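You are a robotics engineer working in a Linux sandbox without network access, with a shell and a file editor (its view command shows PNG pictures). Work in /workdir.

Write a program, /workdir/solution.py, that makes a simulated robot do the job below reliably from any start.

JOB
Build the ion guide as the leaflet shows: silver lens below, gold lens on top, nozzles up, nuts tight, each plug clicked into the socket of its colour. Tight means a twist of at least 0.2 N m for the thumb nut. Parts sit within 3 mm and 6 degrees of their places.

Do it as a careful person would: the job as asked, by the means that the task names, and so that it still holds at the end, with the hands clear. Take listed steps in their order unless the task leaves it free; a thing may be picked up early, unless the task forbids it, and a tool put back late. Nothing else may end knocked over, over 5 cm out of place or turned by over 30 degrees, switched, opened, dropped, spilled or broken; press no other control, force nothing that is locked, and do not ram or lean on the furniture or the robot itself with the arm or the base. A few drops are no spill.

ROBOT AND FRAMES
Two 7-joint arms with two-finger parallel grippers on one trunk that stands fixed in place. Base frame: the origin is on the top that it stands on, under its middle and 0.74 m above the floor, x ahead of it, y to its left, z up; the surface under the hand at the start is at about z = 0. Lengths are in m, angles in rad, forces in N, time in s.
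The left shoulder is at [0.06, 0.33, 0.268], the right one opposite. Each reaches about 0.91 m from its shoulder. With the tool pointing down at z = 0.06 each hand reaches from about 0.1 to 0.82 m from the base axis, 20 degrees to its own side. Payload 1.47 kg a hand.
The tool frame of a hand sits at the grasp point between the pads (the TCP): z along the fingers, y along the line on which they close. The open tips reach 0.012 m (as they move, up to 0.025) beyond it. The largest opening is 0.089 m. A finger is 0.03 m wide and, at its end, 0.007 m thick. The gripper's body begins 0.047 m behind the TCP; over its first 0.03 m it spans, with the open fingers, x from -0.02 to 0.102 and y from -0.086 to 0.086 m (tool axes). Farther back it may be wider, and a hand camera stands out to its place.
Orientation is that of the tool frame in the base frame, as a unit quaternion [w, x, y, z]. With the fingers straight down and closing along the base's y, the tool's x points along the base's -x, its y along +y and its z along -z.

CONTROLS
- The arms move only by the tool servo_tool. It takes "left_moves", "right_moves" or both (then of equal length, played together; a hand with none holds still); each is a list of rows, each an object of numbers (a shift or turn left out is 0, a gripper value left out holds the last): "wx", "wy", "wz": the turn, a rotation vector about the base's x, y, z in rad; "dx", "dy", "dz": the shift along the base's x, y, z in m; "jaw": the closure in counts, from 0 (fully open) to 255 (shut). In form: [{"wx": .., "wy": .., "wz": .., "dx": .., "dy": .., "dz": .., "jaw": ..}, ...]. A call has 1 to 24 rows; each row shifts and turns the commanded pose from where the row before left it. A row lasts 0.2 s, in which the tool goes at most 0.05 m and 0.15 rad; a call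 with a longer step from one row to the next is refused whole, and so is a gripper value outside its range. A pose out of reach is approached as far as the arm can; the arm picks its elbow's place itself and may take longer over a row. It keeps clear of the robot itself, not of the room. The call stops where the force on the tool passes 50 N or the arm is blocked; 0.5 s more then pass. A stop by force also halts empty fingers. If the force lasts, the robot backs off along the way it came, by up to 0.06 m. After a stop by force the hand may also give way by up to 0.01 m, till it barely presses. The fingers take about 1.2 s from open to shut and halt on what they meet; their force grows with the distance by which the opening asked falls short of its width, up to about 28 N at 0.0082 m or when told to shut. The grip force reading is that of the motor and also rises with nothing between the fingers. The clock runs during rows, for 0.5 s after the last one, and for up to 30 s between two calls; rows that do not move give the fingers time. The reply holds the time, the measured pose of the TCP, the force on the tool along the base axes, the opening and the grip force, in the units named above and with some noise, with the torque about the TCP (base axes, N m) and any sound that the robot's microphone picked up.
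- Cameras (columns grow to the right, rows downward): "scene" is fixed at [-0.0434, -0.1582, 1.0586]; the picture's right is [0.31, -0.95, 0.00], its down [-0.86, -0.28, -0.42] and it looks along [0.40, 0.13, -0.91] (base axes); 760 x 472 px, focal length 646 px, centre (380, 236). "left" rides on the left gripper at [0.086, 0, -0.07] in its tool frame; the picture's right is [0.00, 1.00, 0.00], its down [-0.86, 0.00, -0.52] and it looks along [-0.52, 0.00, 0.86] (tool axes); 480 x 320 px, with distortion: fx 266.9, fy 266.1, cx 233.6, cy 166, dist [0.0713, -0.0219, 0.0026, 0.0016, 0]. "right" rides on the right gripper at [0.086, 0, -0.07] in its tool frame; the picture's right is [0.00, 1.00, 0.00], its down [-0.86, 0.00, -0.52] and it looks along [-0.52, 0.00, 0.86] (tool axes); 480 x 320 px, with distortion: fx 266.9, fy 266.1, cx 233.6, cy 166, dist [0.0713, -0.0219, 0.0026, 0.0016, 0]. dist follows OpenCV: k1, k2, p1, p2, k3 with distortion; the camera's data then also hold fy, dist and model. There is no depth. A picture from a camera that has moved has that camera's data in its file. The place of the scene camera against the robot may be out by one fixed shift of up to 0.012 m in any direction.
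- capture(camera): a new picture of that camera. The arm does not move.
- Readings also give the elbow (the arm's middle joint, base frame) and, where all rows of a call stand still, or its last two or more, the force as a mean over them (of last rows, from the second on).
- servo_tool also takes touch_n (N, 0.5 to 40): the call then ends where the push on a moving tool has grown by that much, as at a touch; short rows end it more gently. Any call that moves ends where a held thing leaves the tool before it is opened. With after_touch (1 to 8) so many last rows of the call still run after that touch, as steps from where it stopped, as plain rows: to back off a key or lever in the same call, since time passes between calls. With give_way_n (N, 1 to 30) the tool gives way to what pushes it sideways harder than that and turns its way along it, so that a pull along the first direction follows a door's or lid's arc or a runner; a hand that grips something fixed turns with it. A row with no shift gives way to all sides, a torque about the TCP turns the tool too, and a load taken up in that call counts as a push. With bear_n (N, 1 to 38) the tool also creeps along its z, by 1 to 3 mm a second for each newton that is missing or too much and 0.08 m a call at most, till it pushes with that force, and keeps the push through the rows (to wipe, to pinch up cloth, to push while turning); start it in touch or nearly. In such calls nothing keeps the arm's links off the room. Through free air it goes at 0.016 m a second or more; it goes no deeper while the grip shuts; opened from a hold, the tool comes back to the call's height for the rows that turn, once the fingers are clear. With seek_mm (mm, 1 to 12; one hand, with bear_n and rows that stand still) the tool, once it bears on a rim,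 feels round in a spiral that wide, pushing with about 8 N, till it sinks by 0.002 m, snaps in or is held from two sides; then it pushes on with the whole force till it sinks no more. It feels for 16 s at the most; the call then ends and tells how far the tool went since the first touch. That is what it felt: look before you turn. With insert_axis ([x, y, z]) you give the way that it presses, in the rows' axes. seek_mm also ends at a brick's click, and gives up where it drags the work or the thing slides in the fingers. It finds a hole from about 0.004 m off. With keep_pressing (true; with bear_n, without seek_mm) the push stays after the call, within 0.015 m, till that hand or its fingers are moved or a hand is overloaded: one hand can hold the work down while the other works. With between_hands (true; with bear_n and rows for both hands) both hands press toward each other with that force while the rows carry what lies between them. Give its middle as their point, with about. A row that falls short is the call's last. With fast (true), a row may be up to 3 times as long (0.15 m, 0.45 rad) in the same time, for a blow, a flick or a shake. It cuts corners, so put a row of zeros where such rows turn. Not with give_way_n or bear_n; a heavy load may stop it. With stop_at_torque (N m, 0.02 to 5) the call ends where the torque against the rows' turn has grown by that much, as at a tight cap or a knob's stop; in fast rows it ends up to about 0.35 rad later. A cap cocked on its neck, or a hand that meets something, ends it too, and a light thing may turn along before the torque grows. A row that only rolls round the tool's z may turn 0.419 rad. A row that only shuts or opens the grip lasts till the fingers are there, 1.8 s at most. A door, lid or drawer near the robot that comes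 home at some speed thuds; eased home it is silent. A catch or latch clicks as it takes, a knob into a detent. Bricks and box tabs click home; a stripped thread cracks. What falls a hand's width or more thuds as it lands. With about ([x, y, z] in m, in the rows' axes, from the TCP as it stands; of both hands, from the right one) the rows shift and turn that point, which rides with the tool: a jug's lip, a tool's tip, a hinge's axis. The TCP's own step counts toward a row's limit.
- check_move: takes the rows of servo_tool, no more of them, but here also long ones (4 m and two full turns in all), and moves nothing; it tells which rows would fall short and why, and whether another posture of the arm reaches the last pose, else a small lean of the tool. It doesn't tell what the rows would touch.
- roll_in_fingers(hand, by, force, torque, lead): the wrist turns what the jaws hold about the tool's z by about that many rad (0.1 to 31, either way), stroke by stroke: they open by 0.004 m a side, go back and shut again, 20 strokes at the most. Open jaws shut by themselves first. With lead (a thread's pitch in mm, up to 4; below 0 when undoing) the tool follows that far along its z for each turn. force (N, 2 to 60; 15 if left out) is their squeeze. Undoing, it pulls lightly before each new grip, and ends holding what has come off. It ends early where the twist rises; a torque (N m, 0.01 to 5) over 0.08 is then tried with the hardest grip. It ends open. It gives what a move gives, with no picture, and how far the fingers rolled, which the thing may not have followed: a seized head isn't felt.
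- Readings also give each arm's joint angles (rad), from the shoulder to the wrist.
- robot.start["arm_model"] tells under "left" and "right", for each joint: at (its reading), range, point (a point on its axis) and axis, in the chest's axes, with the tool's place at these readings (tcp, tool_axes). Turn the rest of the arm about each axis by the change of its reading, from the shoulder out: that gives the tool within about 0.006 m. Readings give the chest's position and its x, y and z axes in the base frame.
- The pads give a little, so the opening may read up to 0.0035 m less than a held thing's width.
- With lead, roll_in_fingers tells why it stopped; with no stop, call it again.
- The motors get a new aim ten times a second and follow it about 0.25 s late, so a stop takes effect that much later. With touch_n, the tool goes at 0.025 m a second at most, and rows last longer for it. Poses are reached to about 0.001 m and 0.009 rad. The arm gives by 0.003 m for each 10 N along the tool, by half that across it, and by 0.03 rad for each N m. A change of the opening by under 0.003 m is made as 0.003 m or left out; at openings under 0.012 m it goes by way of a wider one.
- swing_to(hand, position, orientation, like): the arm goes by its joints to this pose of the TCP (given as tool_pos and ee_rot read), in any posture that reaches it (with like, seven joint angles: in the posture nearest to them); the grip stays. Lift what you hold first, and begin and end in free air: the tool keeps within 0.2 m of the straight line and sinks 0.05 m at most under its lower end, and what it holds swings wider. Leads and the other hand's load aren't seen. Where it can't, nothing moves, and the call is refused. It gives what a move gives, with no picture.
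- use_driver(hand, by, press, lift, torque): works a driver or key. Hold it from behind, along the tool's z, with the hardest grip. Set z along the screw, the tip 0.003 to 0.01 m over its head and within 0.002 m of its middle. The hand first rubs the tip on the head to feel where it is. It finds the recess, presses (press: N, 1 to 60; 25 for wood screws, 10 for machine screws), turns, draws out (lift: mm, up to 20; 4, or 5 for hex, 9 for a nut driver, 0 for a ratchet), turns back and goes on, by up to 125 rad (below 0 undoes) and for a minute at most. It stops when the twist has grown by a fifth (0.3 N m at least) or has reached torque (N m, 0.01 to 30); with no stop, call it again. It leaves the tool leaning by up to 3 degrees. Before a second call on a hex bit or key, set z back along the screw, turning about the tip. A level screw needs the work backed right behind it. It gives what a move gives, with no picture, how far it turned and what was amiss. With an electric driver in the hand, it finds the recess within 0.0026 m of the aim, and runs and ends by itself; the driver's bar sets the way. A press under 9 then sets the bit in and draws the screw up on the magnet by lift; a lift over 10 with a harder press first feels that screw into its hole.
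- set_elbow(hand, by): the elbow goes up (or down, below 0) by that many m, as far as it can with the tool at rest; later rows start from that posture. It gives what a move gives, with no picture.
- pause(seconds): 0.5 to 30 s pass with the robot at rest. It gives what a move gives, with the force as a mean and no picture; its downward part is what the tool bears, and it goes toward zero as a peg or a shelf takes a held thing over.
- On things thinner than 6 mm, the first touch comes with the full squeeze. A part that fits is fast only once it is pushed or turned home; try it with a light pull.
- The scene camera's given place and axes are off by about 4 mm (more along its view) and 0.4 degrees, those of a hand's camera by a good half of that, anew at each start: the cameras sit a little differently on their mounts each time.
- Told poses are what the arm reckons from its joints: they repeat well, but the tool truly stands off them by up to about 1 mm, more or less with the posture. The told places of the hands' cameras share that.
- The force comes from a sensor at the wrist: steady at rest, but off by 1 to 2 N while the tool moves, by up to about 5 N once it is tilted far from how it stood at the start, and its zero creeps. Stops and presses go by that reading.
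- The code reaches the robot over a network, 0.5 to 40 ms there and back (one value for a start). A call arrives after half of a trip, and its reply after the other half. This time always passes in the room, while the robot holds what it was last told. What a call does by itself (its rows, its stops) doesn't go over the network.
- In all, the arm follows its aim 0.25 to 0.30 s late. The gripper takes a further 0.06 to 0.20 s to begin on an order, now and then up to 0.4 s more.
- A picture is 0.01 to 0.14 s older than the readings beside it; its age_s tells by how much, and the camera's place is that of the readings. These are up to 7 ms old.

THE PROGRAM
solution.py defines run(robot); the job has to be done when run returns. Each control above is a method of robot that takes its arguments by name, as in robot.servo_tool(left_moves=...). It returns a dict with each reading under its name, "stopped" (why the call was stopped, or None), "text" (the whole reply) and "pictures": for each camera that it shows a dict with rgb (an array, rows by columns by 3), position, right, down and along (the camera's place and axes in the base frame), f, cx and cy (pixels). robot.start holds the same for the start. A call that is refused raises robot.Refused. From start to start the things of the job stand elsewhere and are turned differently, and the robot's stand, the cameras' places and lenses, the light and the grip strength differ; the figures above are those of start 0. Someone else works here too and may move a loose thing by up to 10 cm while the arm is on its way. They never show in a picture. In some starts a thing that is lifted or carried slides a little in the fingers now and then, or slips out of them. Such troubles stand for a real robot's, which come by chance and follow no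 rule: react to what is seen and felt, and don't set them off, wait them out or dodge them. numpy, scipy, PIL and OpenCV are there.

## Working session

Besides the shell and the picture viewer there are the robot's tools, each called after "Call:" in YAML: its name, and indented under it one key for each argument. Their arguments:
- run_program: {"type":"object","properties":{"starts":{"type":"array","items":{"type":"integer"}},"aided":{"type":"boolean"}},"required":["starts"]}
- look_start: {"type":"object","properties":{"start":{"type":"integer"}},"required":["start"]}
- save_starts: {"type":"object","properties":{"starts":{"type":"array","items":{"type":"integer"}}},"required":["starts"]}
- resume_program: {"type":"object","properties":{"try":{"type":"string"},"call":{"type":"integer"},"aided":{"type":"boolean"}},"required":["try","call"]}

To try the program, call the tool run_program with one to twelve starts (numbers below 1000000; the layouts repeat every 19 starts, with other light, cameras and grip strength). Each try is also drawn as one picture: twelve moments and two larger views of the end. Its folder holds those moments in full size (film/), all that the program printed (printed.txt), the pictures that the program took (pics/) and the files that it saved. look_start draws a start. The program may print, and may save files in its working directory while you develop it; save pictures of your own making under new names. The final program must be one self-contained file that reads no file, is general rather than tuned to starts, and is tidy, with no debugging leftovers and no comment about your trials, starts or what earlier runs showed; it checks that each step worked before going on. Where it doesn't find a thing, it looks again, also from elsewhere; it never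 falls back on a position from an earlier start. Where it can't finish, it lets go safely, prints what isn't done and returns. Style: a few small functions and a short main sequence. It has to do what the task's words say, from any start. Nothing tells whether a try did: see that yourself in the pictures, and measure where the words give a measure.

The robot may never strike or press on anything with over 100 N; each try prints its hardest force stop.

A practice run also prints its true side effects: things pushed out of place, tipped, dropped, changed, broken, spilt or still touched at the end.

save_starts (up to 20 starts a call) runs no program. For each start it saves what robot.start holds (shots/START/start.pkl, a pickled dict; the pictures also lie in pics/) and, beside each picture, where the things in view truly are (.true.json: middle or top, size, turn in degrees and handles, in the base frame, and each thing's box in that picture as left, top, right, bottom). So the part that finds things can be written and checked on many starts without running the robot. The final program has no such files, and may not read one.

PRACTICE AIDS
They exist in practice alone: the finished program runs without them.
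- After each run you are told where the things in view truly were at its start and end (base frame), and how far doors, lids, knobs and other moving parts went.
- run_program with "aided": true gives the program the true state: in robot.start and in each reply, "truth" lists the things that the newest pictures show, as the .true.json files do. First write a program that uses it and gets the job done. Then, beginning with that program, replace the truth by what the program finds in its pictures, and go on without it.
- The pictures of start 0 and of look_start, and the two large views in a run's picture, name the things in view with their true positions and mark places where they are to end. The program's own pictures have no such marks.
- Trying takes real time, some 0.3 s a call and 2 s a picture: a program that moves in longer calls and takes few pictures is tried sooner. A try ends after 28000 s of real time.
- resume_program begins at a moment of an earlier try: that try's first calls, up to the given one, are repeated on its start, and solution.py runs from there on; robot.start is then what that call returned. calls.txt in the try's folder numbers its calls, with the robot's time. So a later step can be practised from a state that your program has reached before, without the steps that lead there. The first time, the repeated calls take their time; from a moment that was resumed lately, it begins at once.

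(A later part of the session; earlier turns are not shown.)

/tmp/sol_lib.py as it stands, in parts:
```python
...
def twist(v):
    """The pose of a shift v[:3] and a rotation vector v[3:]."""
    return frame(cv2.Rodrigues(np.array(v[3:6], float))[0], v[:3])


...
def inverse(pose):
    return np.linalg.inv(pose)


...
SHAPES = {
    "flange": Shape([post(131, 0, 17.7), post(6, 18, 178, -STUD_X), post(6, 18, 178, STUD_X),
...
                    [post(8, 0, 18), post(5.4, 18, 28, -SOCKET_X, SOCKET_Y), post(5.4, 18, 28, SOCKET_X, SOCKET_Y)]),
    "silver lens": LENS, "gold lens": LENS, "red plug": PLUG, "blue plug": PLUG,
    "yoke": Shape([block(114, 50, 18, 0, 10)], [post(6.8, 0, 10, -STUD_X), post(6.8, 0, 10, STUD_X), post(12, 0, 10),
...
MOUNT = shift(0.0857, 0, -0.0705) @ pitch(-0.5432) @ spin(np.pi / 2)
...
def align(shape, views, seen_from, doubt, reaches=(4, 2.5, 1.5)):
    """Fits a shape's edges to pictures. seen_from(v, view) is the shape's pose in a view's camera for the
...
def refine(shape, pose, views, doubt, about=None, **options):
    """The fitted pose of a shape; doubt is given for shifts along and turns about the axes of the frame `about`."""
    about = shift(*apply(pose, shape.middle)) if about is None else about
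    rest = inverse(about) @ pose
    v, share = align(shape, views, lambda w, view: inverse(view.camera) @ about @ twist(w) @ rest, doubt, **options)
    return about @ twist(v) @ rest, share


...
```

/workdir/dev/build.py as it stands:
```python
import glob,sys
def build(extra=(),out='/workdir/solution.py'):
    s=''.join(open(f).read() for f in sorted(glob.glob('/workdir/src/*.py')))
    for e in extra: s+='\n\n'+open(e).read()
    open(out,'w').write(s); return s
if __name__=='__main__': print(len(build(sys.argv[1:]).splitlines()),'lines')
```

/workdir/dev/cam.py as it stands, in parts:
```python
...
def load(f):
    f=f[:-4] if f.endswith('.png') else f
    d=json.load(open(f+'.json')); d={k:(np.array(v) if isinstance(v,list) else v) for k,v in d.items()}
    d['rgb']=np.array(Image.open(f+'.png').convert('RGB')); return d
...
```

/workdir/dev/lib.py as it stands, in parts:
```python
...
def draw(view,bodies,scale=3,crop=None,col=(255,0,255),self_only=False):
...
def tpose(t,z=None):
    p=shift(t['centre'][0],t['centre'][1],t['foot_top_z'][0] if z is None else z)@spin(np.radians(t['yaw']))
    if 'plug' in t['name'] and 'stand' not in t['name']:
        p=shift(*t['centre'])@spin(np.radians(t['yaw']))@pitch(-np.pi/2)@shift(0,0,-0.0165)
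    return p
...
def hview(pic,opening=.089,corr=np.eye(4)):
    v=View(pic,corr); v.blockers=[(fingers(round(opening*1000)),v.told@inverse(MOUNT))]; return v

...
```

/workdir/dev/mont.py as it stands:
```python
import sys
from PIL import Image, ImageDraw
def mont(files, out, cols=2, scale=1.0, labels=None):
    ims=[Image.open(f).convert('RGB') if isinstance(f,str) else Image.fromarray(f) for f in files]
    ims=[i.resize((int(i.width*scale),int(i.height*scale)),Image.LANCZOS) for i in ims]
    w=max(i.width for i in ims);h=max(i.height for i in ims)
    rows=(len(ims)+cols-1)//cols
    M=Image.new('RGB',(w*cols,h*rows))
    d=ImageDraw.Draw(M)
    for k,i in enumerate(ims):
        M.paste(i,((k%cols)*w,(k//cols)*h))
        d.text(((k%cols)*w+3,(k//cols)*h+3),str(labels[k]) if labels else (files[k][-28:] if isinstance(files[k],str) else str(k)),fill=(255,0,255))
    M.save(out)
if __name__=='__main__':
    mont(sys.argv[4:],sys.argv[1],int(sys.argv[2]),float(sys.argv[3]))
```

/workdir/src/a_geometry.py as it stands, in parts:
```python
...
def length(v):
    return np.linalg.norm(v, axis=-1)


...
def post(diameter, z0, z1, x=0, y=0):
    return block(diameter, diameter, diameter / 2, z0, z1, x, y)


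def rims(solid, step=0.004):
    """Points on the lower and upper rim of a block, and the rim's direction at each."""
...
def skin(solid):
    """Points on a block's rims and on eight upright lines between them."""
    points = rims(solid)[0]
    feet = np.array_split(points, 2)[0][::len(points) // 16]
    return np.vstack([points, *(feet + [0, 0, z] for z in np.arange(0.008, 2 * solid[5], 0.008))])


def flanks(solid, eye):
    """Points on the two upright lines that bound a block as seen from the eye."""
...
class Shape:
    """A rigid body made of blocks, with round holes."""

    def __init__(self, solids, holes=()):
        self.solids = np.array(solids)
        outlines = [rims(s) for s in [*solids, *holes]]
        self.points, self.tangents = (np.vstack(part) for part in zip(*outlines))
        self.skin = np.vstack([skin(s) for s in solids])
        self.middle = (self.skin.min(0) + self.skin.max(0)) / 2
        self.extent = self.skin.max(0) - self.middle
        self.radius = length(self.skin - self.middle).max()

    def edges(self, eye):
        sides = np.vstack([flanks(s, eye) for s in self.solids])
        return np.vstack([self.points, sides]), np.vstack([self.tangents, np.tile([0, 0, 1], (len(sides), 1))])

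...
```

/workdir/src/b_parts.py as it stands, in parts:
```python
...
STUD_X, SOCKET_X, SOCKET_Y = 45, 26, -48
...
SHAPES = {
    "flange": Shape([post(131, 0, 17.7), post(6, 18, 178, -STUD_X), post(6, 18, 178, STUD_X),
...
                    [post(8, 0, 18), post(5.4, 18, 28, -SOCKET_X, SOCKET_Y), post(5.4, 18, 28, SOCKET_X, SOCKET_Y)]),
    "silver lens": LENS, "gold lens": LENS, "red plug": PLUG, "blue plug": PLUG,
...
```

View /workdir/dev/m1.png

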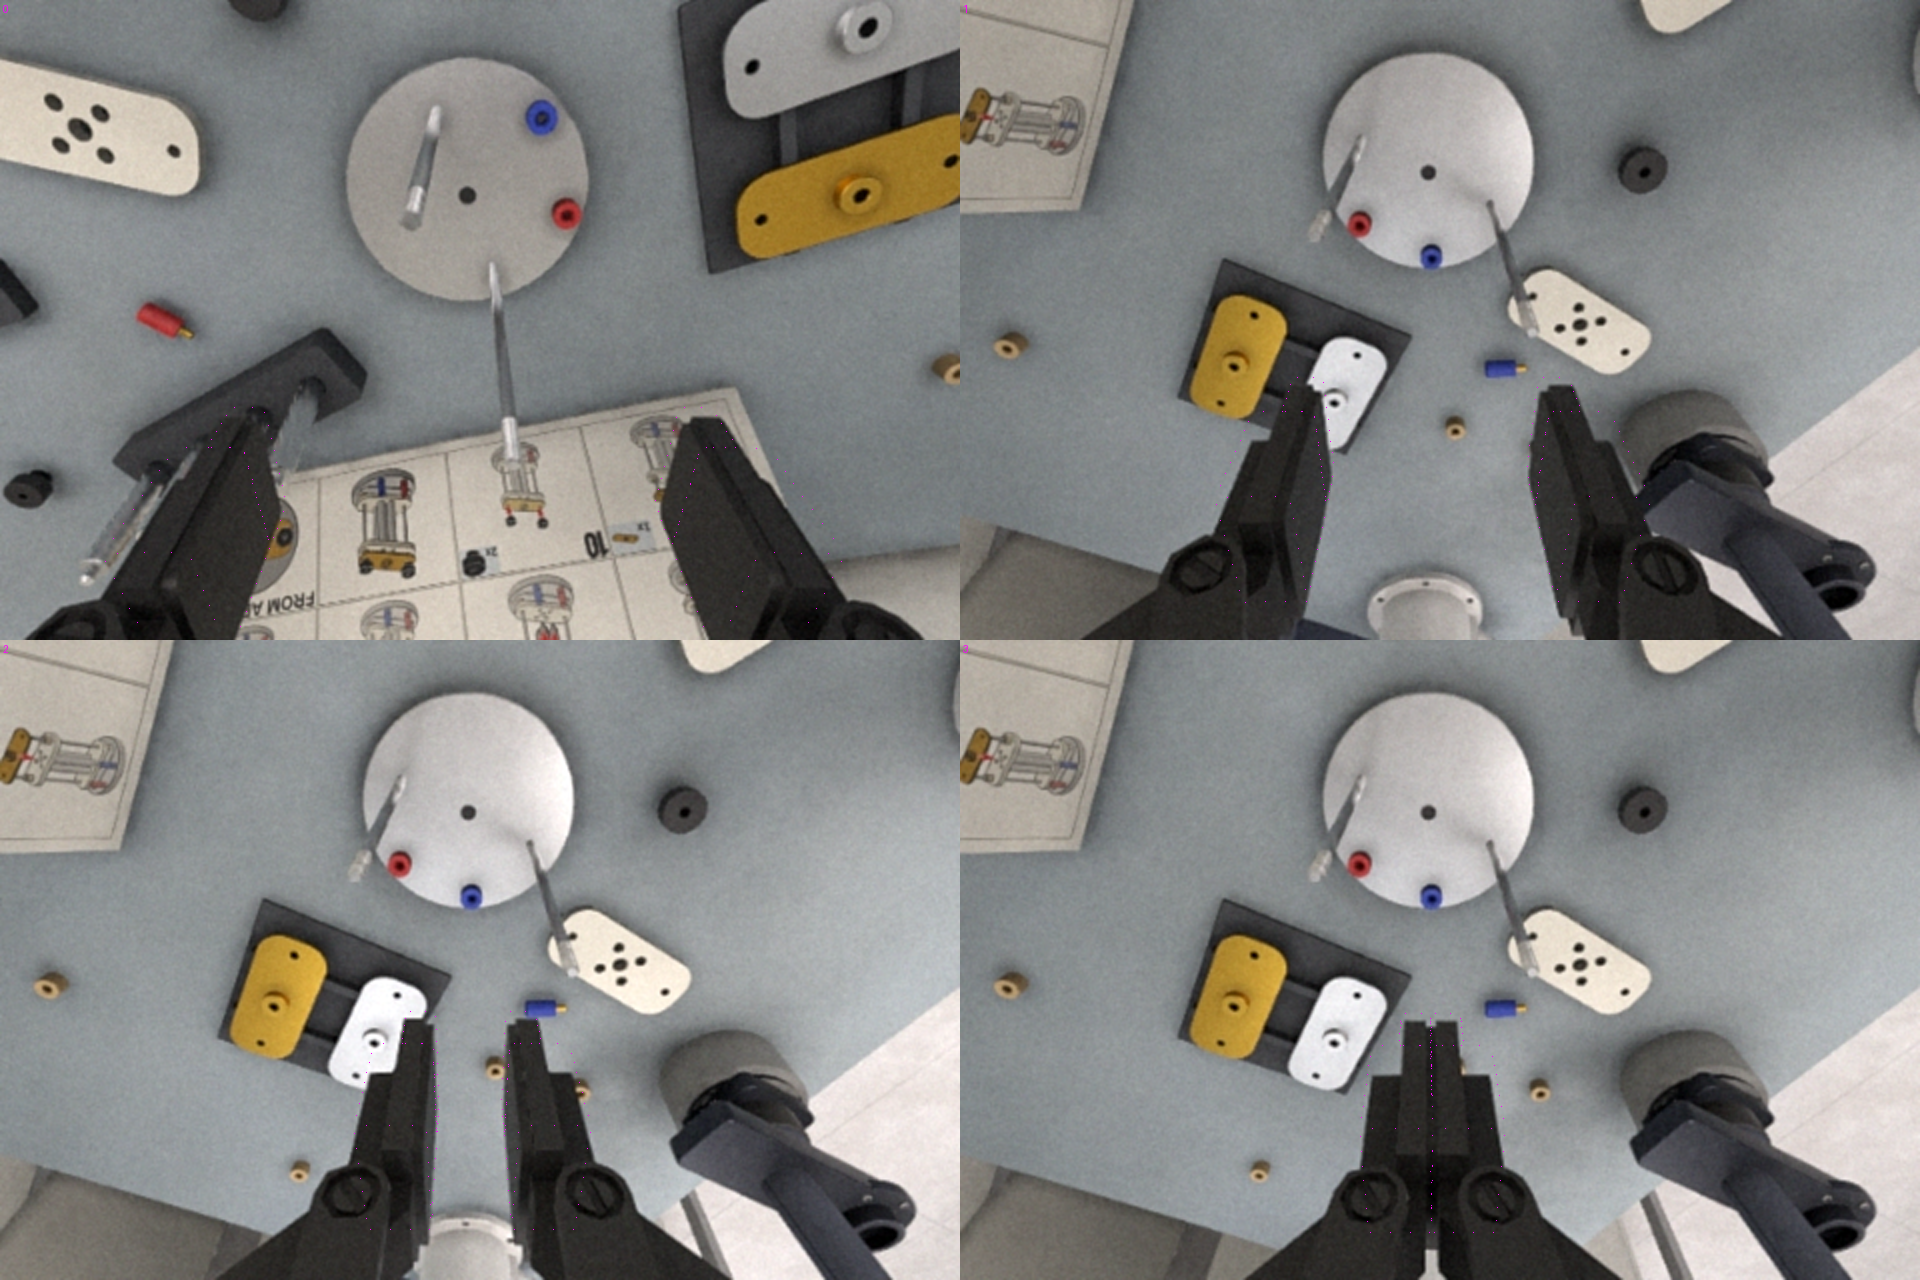

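```bash
cd /workdir && cat > /tmp/a.py <<'E'
exec(open('/workdir/dev/lib.py').read())
F=SHAPES['flange']; ims=[]
def cal(V,P,reaches):
    def seen(w,v): return inverse(v.told@twist(w[:6]))@P@twist([w[6],w[7],w[8],0,0,w[9]])
    for v in V: v.camera=v.told
    return align(F,V,seen,[.0025,.0025,.005]+[.004]*3+[.005,.005,.0002,.05],reaches=reaches)
log,truth=pickle.load(open('runs/014_start24/cal.pkl','rb')); P=tpose([t for t in truth if t['name']=='guide flange'][0])
V=[hview(p[2]) for p in log['left','cal']]
w,s=cal(V,P,(6,4,4,3,3,2,2,1.5,1.5)); print(w*1000,s)
Q=P@twist([w[6],w[7],w[8],0,0,w[9]])
for v in V[:6]:
    v.camera=v.told@twist(w[:6]); ims.append(draw(v,[(F,Q)],3.1,(640,720)))
mont(ims,'dev/m1.png',3)
E
python /tmp/a.py
```

```text
[ -0.0649  -1.8249  -4.764   -3.1744  -0.1052   3.9251   0.5035  -0.2042   0.3804 -11.6949] 0.6518486
```

View /workdir/dev/m1.png

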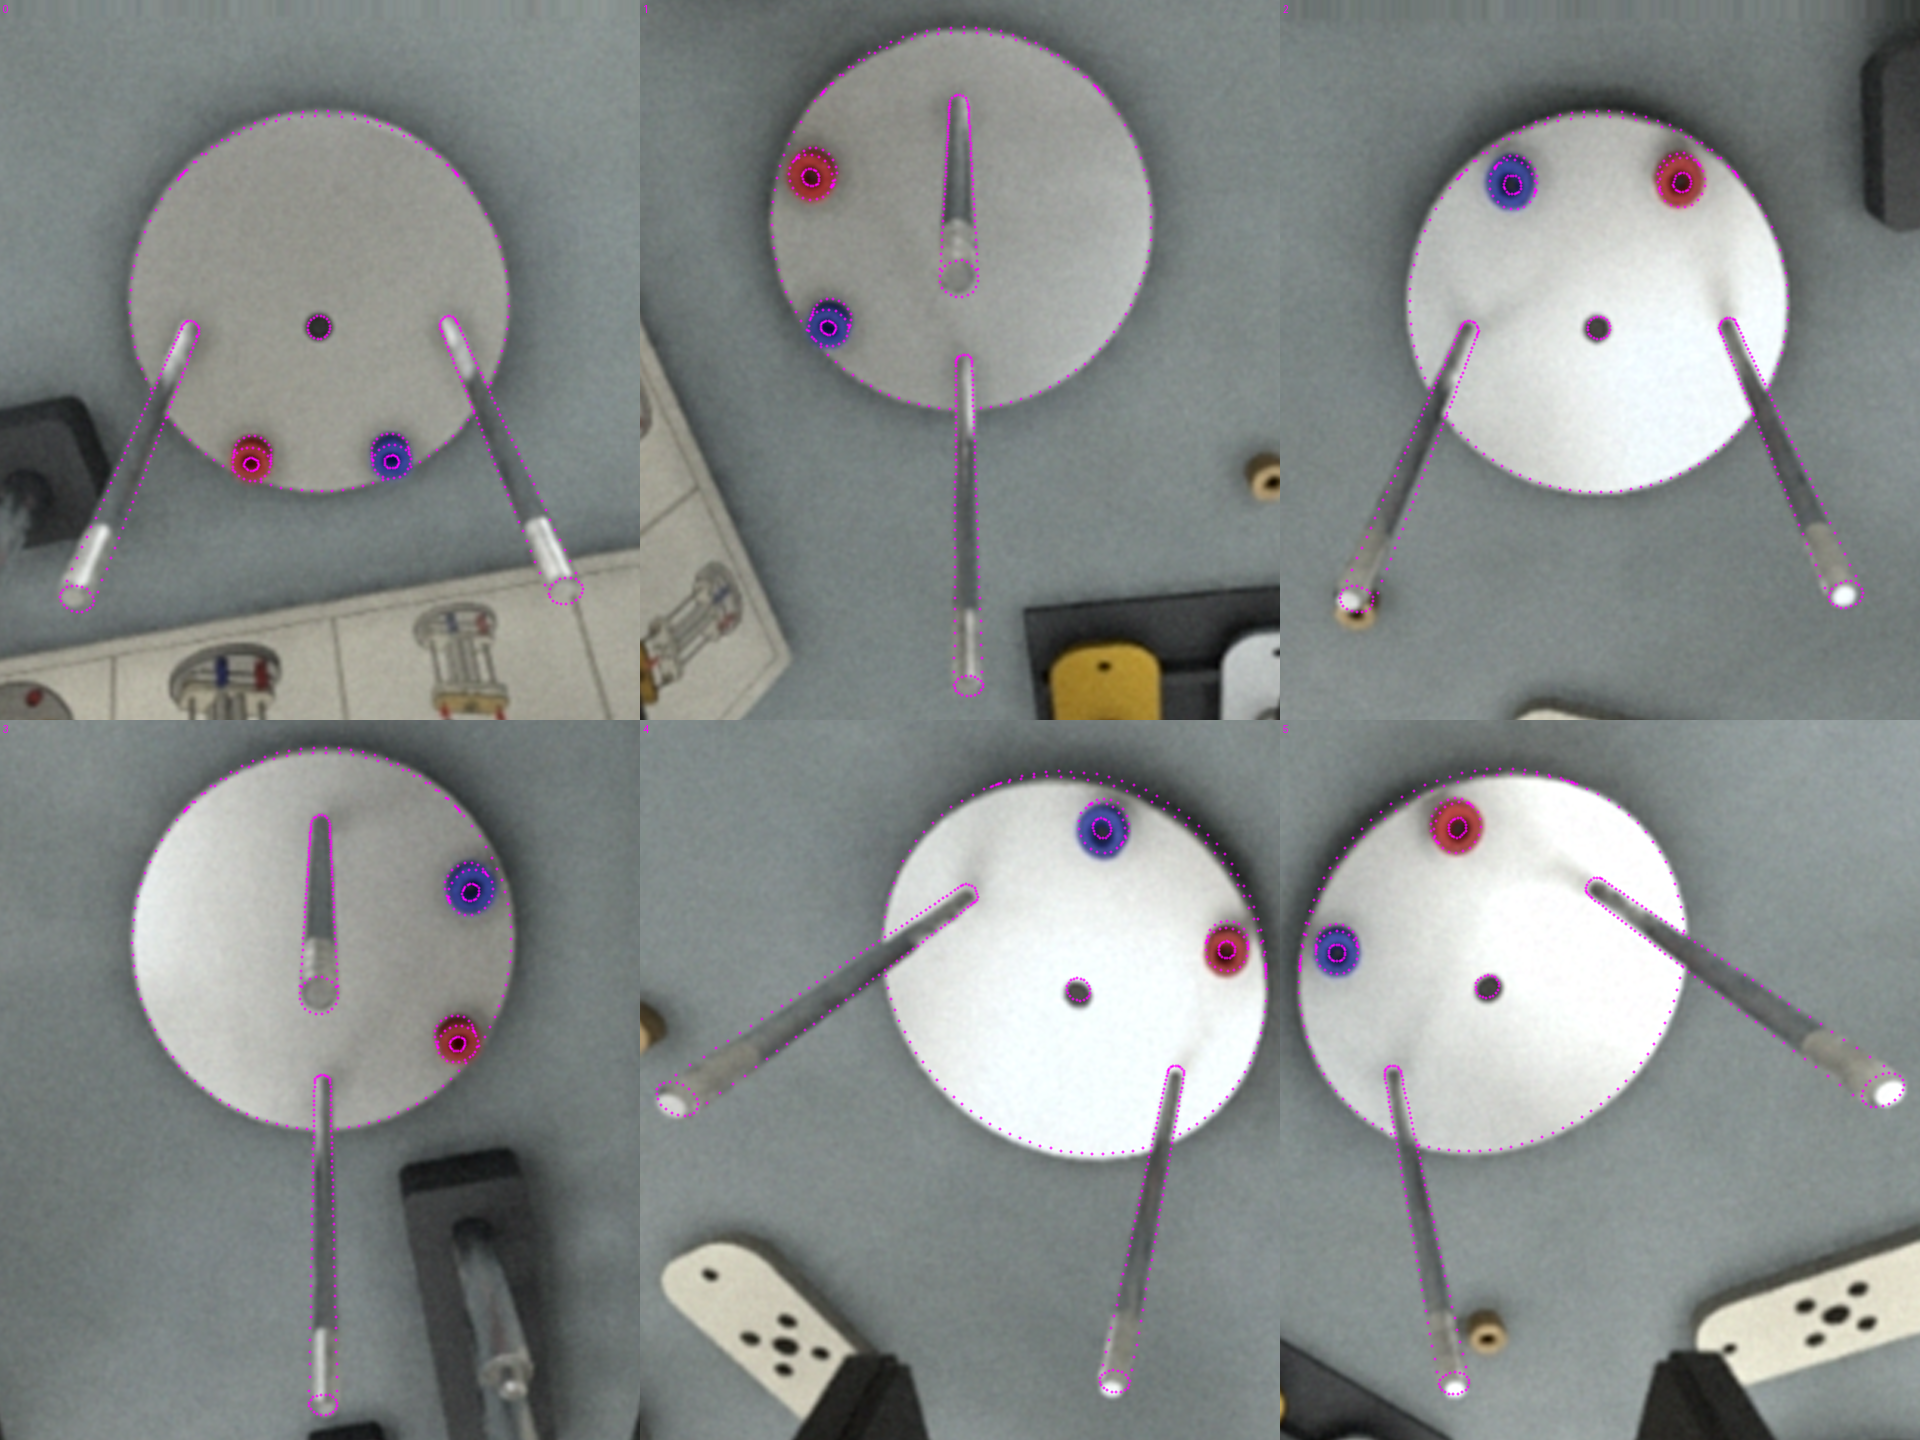

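```bash
cd /workdir && python - <<'E'
s=open('src/a_geometry.py').read()
s=s.replace('''    """A rigid body made of blocks, with round holes."""

    def __init__(self, solids, holes=()):
        self.solids = np.array(solids)
        outlines = [rims(s) for s in [*solids, *holes]]''','''    """A rigid body made of blocks, with round holes. Dim blocks show no edges that can be trusted."""

    def __init__(self, solids, holes=(), dim=()):
        self.solids, self.clear = np.array([*solids, *dim]), solids
        outlines = [rims(s) for s in [*solids, *holes]]''')
s=s.replace("np.vstack([skin(s) for s in solids])","np.vstack([skin(s) for s in self.solids])").replace("[flanks(s, eye) for s in self.solids]","[flanks(s, eye) for s in self.clear]")
open('src/a_geometry.py','w').write(s)
s=open('src/b_parts.py').read()
s=s.replace('post(131, 0, 17.7)','post(130.6, 17.2, 18)').replace("post(5.4, 18, 28, SOCKET_X, SOCKET_Y)]),","post(5.4, 18, 28, SOCKET_X, SOCKET_Y)],\n                    [post(130.4, 0, 17.2)]),")
open('src/b_parts.py','w').write(s)
E
cat > /tmp/a.py <<'E'
exec(open('/workdir/dev/lib.py').read())
F=SHAPES['flange']; ims=[]
def cal(V,P,reaches=(6,4,3,2,1.5,1.5)):
    def seen(w,v): return inverse(v.told@twist(w[:6]))@P@twist([w[6],w[7],w[8],0,0,w[9]])
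    for v in V: v.camera=v.told
    return align(F,V,seen,[.0025,.0025,.005]+[.004]*3+[.005,.005,.0002,.05],reaches=reaches)
for st in (31,24,36,30):
    log,truth=pickle.load(open('runs/014_start%d/cal.pkl'%st,'rb')); P=tpose([t for t in truth if t['name']=='guide flange'][0])
    for h in('right','left'):
        V=[hview(p[2]) for p in log[h,'cal']]
        w,s=cal(V[:4],P); Q=P@twist([w[6],w[7],w[8],0,0,w[9]]); E=[]
        for v in V:
            v.camera=v.told@twist(w[:6]); p,s2=refine(F,Q,[v],[.003,.003,.0003,.001,.001,.02],reaches=(3,2,1.5)); E.append(length((p[:3,3]-Q[:3,3])[:2])*1000)
        print(st,h,(w*1000).round(1),round(s,2)); print('   err',np.round(E,1),'age',[p[2]['age_s'] for p in log[h,'cal']],'moved',[round(1000*length((v.told@inverse(MOUNT))[:3,3]-p[0][:3,3]),1) for v,p in zip(V,log[h,'cal'])])
E
python /tmp/a.py | sed 's/np.float64//g'
```

```text
31 right [ 1.1  2.5 -3.1  0.1  3.7  1.7  0.8 -1.1 -0.  -8.6] 0.8
   err [0.2 0.1 0.  0.2 0.1 0.2 1.1 0.6] age [0.048, 0.046, 0.034, 0.032, 0.028, 0.02, 0.018, 0.048] moved [(0.6), (0.9), (0.7), (1.2), (1.0), (1.1), (0.8), (0.9)]
31 left [ -0.9   1.2  -7.6  -5.8   3.    2.    0.2  -0.1  -0.  -10.1] 0.81
   err [0.5 0.2 0.1 0.5 0.3 0.2 0.8 0.5] age [0.043, 0.041, 0.018, 0.049, 0.046, 0.047, 0.029, 0.025] moved [(0.6), (0.9), (0.7), (0.5), (0.7), (0.8), (0.7), (0.7)]
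24 right [  0.4  -1.1  -4.2   1.2   2.9   2.   -0.1   0.4  -0.  -13.8] 0.76
   err [0.4 0.6 0.2 0.5 0.3 0.6 2.2 0.3] age [0.115, 0.124, 0.11, 0.129, 0.139, 0.131, 0.139, 0.116] moved [(0.8), (0.6), (1.1), (0.9), (0.9), (0.9), (1.0), (1.0)]
24 left [ 0.  -1.1 -2.5  0.3  0.8 -0.3  0.7 -0.3 -0.  -9.6] 0.74
   err [0.4 0.2 0.5 0.5 2.5 0.7 1.7 1.7] age [0.139, 0.121, 0.14, 0.126, 0.136, 0.118, 0.126, 0.137] moved [(0.6), (0.5), (0.4), (0.6), (0.4), (0.8), (0.2), (0.6)]
36 right [ 2.8  1.4  0.7  3.2  1.1 -0.1 -0.1  0.5 -0.   1.8] 0.82
   err [0.2 0.1 0.1 0.4 0.9 0.1 0.8 1.4] age [0.108, 0.114, 0.116, 0.112, 0.117, 0.095, 0.101, 0.116] moved [(0.3), (0.7), (0.7), (0.8), (0.9), (0.7), (0.5), (0.4)]
36 left [ 0.9  2.  -0.6  1.4 -0.3 -0.9  0.1  0.1 -0.   4.6] 0.76
   err [0.5 0.2 0.1 0.4 0.8 0.5 0.1 0.2] age [0.115, 0.121, 0.103, 0.099, 0.104, 0.115, 0.114, 0.095] moved [(0.4), (0.9), (0.6), (0.4), (0.5), (0.8), (0.3), (0.7)]
30 right [-1.  -0.6  1.9  1.6 -0.6  0.   0.6 -1.   0.   1.6] 0.8
   err [0.2 0.2 0.3 0.2 0.9 0.2 0.5 0.7] age [0.097, 0.119, 0.12, 0.122, 0.123, 0.128, 0.098, 0.098] moved [(1.0), (1.0), (1.1), (0.8), (0.9), (1.0), (1.3), (1.0)]
30 left [ 0.8  0.8 -3.7  3.6  5.   3.3  0.8  0.7 -0.   0.2] 0.8
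   err [0.3 0.1 0.1 0.2 0.3 0.7 2.2 1.9] age [0.128, 0.13, 0.098, 0.12, 0.12, 0.126, 0.104, 0.128] moved [(0.8), (0.8), (0.5), (0.6), (0.7), (0.8), (0.6), (0.8)]
```

```bash
cd /workdir; ls; ls src dev runs; wc -l src/*.py
```

```text
dev
pics
runs
shots
solution.py
src
start0
dev:
base0.py
build.py
cam.py
evalsurvey.py
kin.py
lib.py
m1.png
m2.png
m3.png
mont.py
t1.py
t2.py

runs:
002_start7
003_start7
004_start7
005_start7
006_start7
007_start7
008_start7
009_start7
010_start16
010_start2
010_start4
010_start9
011_start19
011_start20
011_start21
011_start22
011_start23
011_start24
011_start25
011_start26
011_start27
011_start28
012_start29
012_start30
012_start31
012_start32
012_start33
012_start34
012_start35
012_start36
012_start37
013_start7
014_start24
014_start30
014_start31
014_start36

src:
a_geometry.py
b_parts.py
c_vision.py
d_arm.py
  156 src/a_geometry.py
  106 src/b_parts.py
  193 src/c_vision.py
  134 src/d_arm.py
  589 total
```

```bash
cd /workdir; cat src/a_geometry.py src/b_parts.py
```

```text
"""Builds the ion guide: finds the parts with the hand cameras and stacks them in the leaflet's order."""
import functools
import itertools
import time

import cv2
import numpy as np
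from scipy import fft
from scipy.spatial.transform import Rotation


# ---------------------------------------------------------------- poses (4 x 4 matrices, metres)

def frame(axes=np.eye(3), origin=(0, 0, 0)):
    pose = np.eye(4)
    pose[:3, :3], pose[:3, 3] = axes, origin
    return pose


def twist(v):
    """The pose of a shift v[:3] and a rotation vector v[3:]."""
    return frame(cv2.Rodrigues(np.array(v[3:6], float))[0], v[:3])


def shift(x=0.0, y=0.0, z=0.0):
    return frame(origin=(x, y, z))


def spin(angle):
    return twist([0, 0, 0, 0, 0, angle])


def pitch(angle):
    return twist([0, 0, 0, 0, angle, 0])


def inverse(pose):
    return np.linalg.inv(pose)


def apply(pose, points):
    return np.asarray(points) @ pose[:3, :3].T + pose[:3, 3]


def length(v):
    return np.linalg.norm(v, axis=-1)


def turn_between(a, b):
    """The rotation vector, in the base frame, that turns pose a into pose b."""
    return Rotation.from_matrix(b[:3, :3] @ a[:3, :3].T).as_rotvec()


def wrap(angle):
    return (angle + np.pi) % (2 * np.pi) - np.pi


# ---------------------------------------------------------------- shapes

def block(size_x, size_y, corner, z0, z1, x=0, y=0):
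    """An upright block with rounded corners, given in mm."""
    return np.array([x, y, (z0 + z1) / 2, size_x / 2, size_y / 2, (z1 - z0) / 2, corner]) / 1000


def post(diameter, z0, z1, x=0, y=0):
    return block(diameter, diameter, diameter / 2, z0, z1, x, y)


def rims(solid, step=0.004):
    """Points on the lower and upper rim of a block, and the rim's direction at each."""
    hx, hy, hz, radius = solid[3:]
    a = np.radians(np.arange(0, 91, 5) + 90 * np.arange(4)[:, None])
    corners = np.array([[1, 1], [-1, 1], [-1, -1], [1, -1]])[:, None] * [hx - radius, hy - radius]
    ring = (corners + radius * np.stack([np.cos(a), np.sin(a)], -1)).reshape(-1, 2)
    ring, a = np.vstack([ring, ring[:1]]), np.append(a, 2 * np.pi)
    run = np.append(0, np.cumsum(length(np.diff(ring, axis=0))))
    count = int(np.clip(run[-1] / step, 20, 120))
    at = (np.arange(count) + 0.5) * run[-1] / count
    x, y, a = (np.tile(np.interp(at, run, v), 2) for v in (ring[:, 0], ring[:, 1], a))
    return solid[:3] + np.c_[x, y, np.repeat([-hz, hz], count)], np.c_[-np.sin(a), np.cos(a), 0 * a]


def skin(solid):
    """Points on a block's rims and on eight upright lines between them."""
    points = rims(solid)[0]
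    feet = np.array_split(points, 2)[0][::len(points) // 16]
    return np.vstack([points, *(feet + [0, 0, z] for z in np.arange(0.008, 2 * solid[5], 0.008))])


def flanks(solid, eye):
    """Points on the two upright lines that bound a block as seen from the eye."""
    hx, hy, hz, radius = solid[3:]
    heights = np.linspace(-hz, hz, int(np.clip(hz / 0.0015, 3, 40)) + 2)[1:-1]
    lines = [np.zeros((0, 3))]
    for sign in np.array([[1, 1], [-1, 1], [-1, -1], [1, -1]]):
        centre = solid[:2] + sign * [hx - radius, hy - radius]
        sight = eye[:2] - centre
        if length(sight) > radius:
            for a in np.arctan2(sight[1], sight[0]) + np.array([1, -1]) * np.arccos(radius / length(sight)):
                normal = np.array([np.cos(a), np.sin(a)])
                if (normal * sign > 0).all():
                    lines.append(np.c_[np.tile(centre + radius * normal, (len(heights), 1)), solid[2] + heights])
    return np.vstack(lines)


def depth_in(local, size):
    """Signed distance of points, given in a block's own frame, from its surface."""
    q = np.abs(local) - size[..., :3]
    x, y, z = q[..., 0] + size[..., 3], q[..., 1] + size[..., 3], q[..., 2]
    flat = np.hypot(np.maximum(x, 0), np.maximum(y, 0)) + np.minimum(np.maximum(x, y), 0) - size[..., 3]
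    return np.hypot(np.maximum(flat, 0), np.maximum(z, 0)) + np.minimum(np.maximum(flat, z), 0)


class Shape:
    """A rigid body made of blocks, with round holes. Dim blocks show no edges that can be trusted."""

    def __init__(self, solids, holes=(), dim=()):
        self.solids, self.clear = np.array([*solids, *dim]), solids
        outlines = [rims(s) for s in [*solids, *holes]]
        self.points, self.tangents = (np.vstack(part) for part in zip(*outlines))
        self.skin = np.vstack([skin(s) for s in self.solids])
        self.middle = (self.skin.min(0) + self.skin.max(0)) / 2
        self.extent = self.skin.max(0) - self.middle
        self.radius = length(self.skin - self.middle).max()

    def edges(self, eye):
        sides = np.vstack([flanks(s, eye) for s in self.clear])
        return np.vstack([self.points, sides]), np.vstack([self.tangents, np.tile([0, 0, 1], (len(sides), 1))])

    def distance(self, points):
        return depth_in(points - self.solids[:, None, :3], self.solids[:, None, 3:]).min(0)

    def hides(self, eye, points):
        """Which points the body hides from the eye."""
        start, half, sight = eye - self.solids[:, :3], self.solids[:, 3:6], points - eye + 1e-12
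        enter, leave = 0.0, 1.0
        for axis in range(3):
            ends = [(side * half[:, axis] - start[:, axis])[:, None] / sight[:, axis] for side in (-1, 1)]
            enter, leave = np.maximum(enter, np.minimum(*ends)), np.minimum(leave, np.maximum(*ends))
        k, n = np.nonzero(enter < leave)
        along = enter[k, n] + np.linspace(0.1, 0.9, 5)[:, None] * (leave - enter)[k, n]
        inside = depth_in(start[k] + along[..., None] * sight[n], self.solids[k, 3:]).min(0) < -0.0002
        return np.bincount(n[inside], minlength=len(points)) > 0


def clearance(shape, pose, bodies, enough=0.03):
    """How far a shape stays from the bodies (shape, pose), up to `enough`."""
    gap = enough
    for other, place in bodies:
        relative = inverse(place) @ pose
        if length(apply(relative, shape.middle) - other.middle) < shape.radius + other.radius + gap:
            for a, b, a_to_b in ((shape, other, relative), (other, shape, inverse(relative))):
                points = apply(a_to_b, a.skin)
                near = points[(np.abs(points - b.middle) < b.extent + gap).all(1)]
                gap = b.distance(near).min(initial=gap)
    return gap


# ---------------------------------------------------------------- the things on the table (mm)

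STUD_X, SOCKET_X, SOCKET_Y = 45, 26, -48
ROD_HOLES = list(itertools.product((-10.6, 10.6), repeat=2))
LENS = Shape([block(114, 50, 18, 0, 4), post(20, 4, 12)],
             [post(6.8, 0, 4, -STUD_X), post(6.8, 0, 4, STUD_X), post(8, 0, 12)])
PLUG = Shape([post(5, 0, 9), post(14, 9, 33)])
SHAPES = {
    "flange": Shape([post(130.6, 17.2, 18), post(6, 18, 178, -STUD_X), post(6, 18, 178, STUD_X),
                     post(14, 18, 28, -SOCKET_X, SOCKET_Y), post(14, 18, 28, SOCKET_X, SOCKET_Y)],
                    [post(8, 0, 18), post(5.4, 18, 28, -SOCKET_X, SOCKET_Y), post(5.4, 18, 28, SOCKET_X, SOCKET_Y)],
                    [post(130.4, 0, 17.2)]),
    "silver lens": LENS, "gold lens": LENS, "red plug": PLUG, "blue plug": PLUG,
    "yoke": Shape([block(114, 50, 18, 0, 10)], [post(6.8, 0, 10, -STUD_X), post(6.8, 0, 10, STUD_X), post(12, 0, 10),
                                                *(post(8.7, 0, 10, x, y) for x, y in ROD_HOLES)]),
    "spacer": Shape([post(17, 0, 12)], [post(6.6, 0, 12)]),
    "rod": Shape([post(8, 0, 9), post(16, 9, 99), post(8, 99, 108)]),
    "nut": Shape([post(15, 0, 8), post(27, 8, 20)], [post(6.6, 0, 20)]),
    "rack": Shape([block(186, 50, 8, 0, 24)]),
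    "leaflet": Shape([block(324, 420, 1, -4, 0, 162)]),
    "stand": Shape([block(90, 40, 6, 0, 14)], [post(5.8, 0, 14, -25), post(5.8, 0, 14, 25)]),
    "tray": Shape([block(140, 150, 1, 0, 4), block(8, 136, 1, 4, 15, -25), block(8, 136, 1, 4, 15, 25)]),
}
RACK_SLOTS = [shift(x, 0, 0.003) for x in (-0.069, -0.023, 0.023, 0.069)]
TRAY_HEIGHT, LEAFLET_SLOPE = 0.015, 0.955
ROBOT_FEET = Shape([post(90, 0, 45), block(130, 60, 5, 45, 100, -10), post(50, 100, 1000, -20),
                    *(part for y in (-330, 330) for part in (post(126, 0, 10, 60, y), post(92, 10, 200, 60, y),
                                                             block(60, 60, 5, 0, 70, -10, y)))])

# Lowest and highest brightness, red over green and green over blue (logarithms), against the table's.
PAINTS = {
    "red": [(-1.6, 0.45, -0.3), (0.6, 2.5, 0.3)], "blue": [(-1.6, -0.5, -2.5), (0.6, 0.1, -0.33)],
    "gold": [(-1.4, -0.05, 0.3), (1.0, 0.6, 3.0)], "tan": [(-1.2, 0.09, 0.13), (0.6, 0.35, 0.5)],
    "cream": [(0.1, 0.0, 0.0), (2.0, 0.16, 0.2)], "silver": [(-0.4, -0.02, -0.04), (2.0, 0.14, 0.1)],
    "dark": [(-4.0, -0.1, -0.12), (-0.38, 0.16, 0.14)], "table": [(-0.5, -0.035, -0.035), (0.25, 0.035, 0.035)],
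}


def patch(kind, index, *scales):
    """Points inside the upper rim of one of a thing's blocks."""
    solid = SHAPES[kind].solids[index]
    rim = np.array_split(rims(solid)[0], 2)[1]
    return np.vstack([solid[:3] + (rim - solid[:3]) * [s, s, 1] for s in scales])


# Where each thing shows which paint, and how much that counts in telling it.
PLUG_BODY, PLUG_PIN = (np.outer(np.linspace(*ends, 7), [0, 0, 0.001]) for ends in ((12, 30), (3, 7)))
COLOURS = {
    "flange": {"red": (patch("flange", 3, 0.6), 0.6), "blue": (patch("flange", 4, 0.6), 0.6)},
    "red plug": {"red": (PLUG_BODY, 1), "gold": (PLUG_PIN, 0.25)},
    "blue plug": {"blue": (PLUG_BODY, 1), "gold": (PLUG_PIN, 0.25)},
    "silver lens": {"silver": (patch("silver lens", 0, 0.6, 0.85), 1)},
    "gold lens": {"gold": (patch("gold lens", 0, 0.6, 0.85), 1)},
    "yoke": {"cream": (patch("yoke", 0, 0.7, 0.85), 0.8)},
    "spacer": {"tan": (patch("spacer", 0, 0.72), 1)},
    "nut": {"dark": (patch("nut", 1, 0.5, 0.8), 1)},
    "rack": {"dark": (patch("rack", 0, 0.85), 1)},
    "stand": {"dark": (patch("stand", 0, 0.8), 1)},
    "tray": {"dark": (patch("tray", 0, 0.95), 1)},
    "leaflet": {"cream": (patch("leaflet", 0, 0.97) * [0.3, 1, 1], 1)},
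}


def lying(radius, middle):
    return shift(z=radius) @ pitch(-np.pi / 2) @ shift(z=-middle)


def turns(count, span=2 * np.pi):
    return np.arange(count) * span / count


# How each thing rests: its pose, the height of the outline that shows best from above, and the turns to try.
UPRIGHT = np.eye(4)
RESTS = {
    "leaflet": [(pitch(-LEAFLET_SLOPE), 0.0, np.radians(np.arange(-24, 25, 2)))],
    "flange": [(UPRIGHT, 0.018, turns(48))],
    "tray": [(UPRIGHT, 0.004, turns(36, np.pi))],
    "rack": [(UPRIGHT, 0.024, turns(45, np.pi))],
    "stand": [(UPRIGHT, 0.014, turns(24, np.pi))],
    "silver lens": [(shift(z=TRAY_HEIGHT), 0.019, turns(30, np.pi))],
    "gold lens": [(shift(z=TRAY_HEIGHT), 0.019, turns(30, np.pi))],
    "yoke": [(UPRIGHT, 0.010, turns(30, np.pi))],
    "nut": [(UPRIGHT, 0.020, [0])],
    "spacer": [(UPRIGHT, 0.012, [0])],
    "red plug": [(lying(0.007, 0.021), 0.007, turns(18))],
    "blue plug": [(lying(0.007, 0.021), 0.007, turns(18))],
}


def fingertip(opening):
    """How far the fingertips reach beyond the TCP at an opening."""
    return np.sqrt(0.055 ** 2 - ((opening - 0.018) / 2) ** 2) - 0.030


@functools.lru_cache(maxsize=None)
def fingers(opening_mm):
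    tip, gap = 1000 * fingertip(opening_mm / 1000), opening_mm / 2
    return Shape([block(size_x, outer - inner, 1, tip - top, tip - bottom, 0, side * (gap + (outer + inner) / 2))
                  for side in (-1, 1) for size_x, inner, outer, bottom, top in
                  ((30, 0, 7, 0, 12), (30, 0, 13, 12, 60), (38, 2, 42, 46, 85))])


HAND = Shape([block(54, 108, 10, -81, -47, 5), block(98, 108, 10, -150, -81, -8), post(96, -215, -150),
              block(52, 14, 1, -126, -82, 58), block(44, 36, 1, -100, -62, 91)])
```

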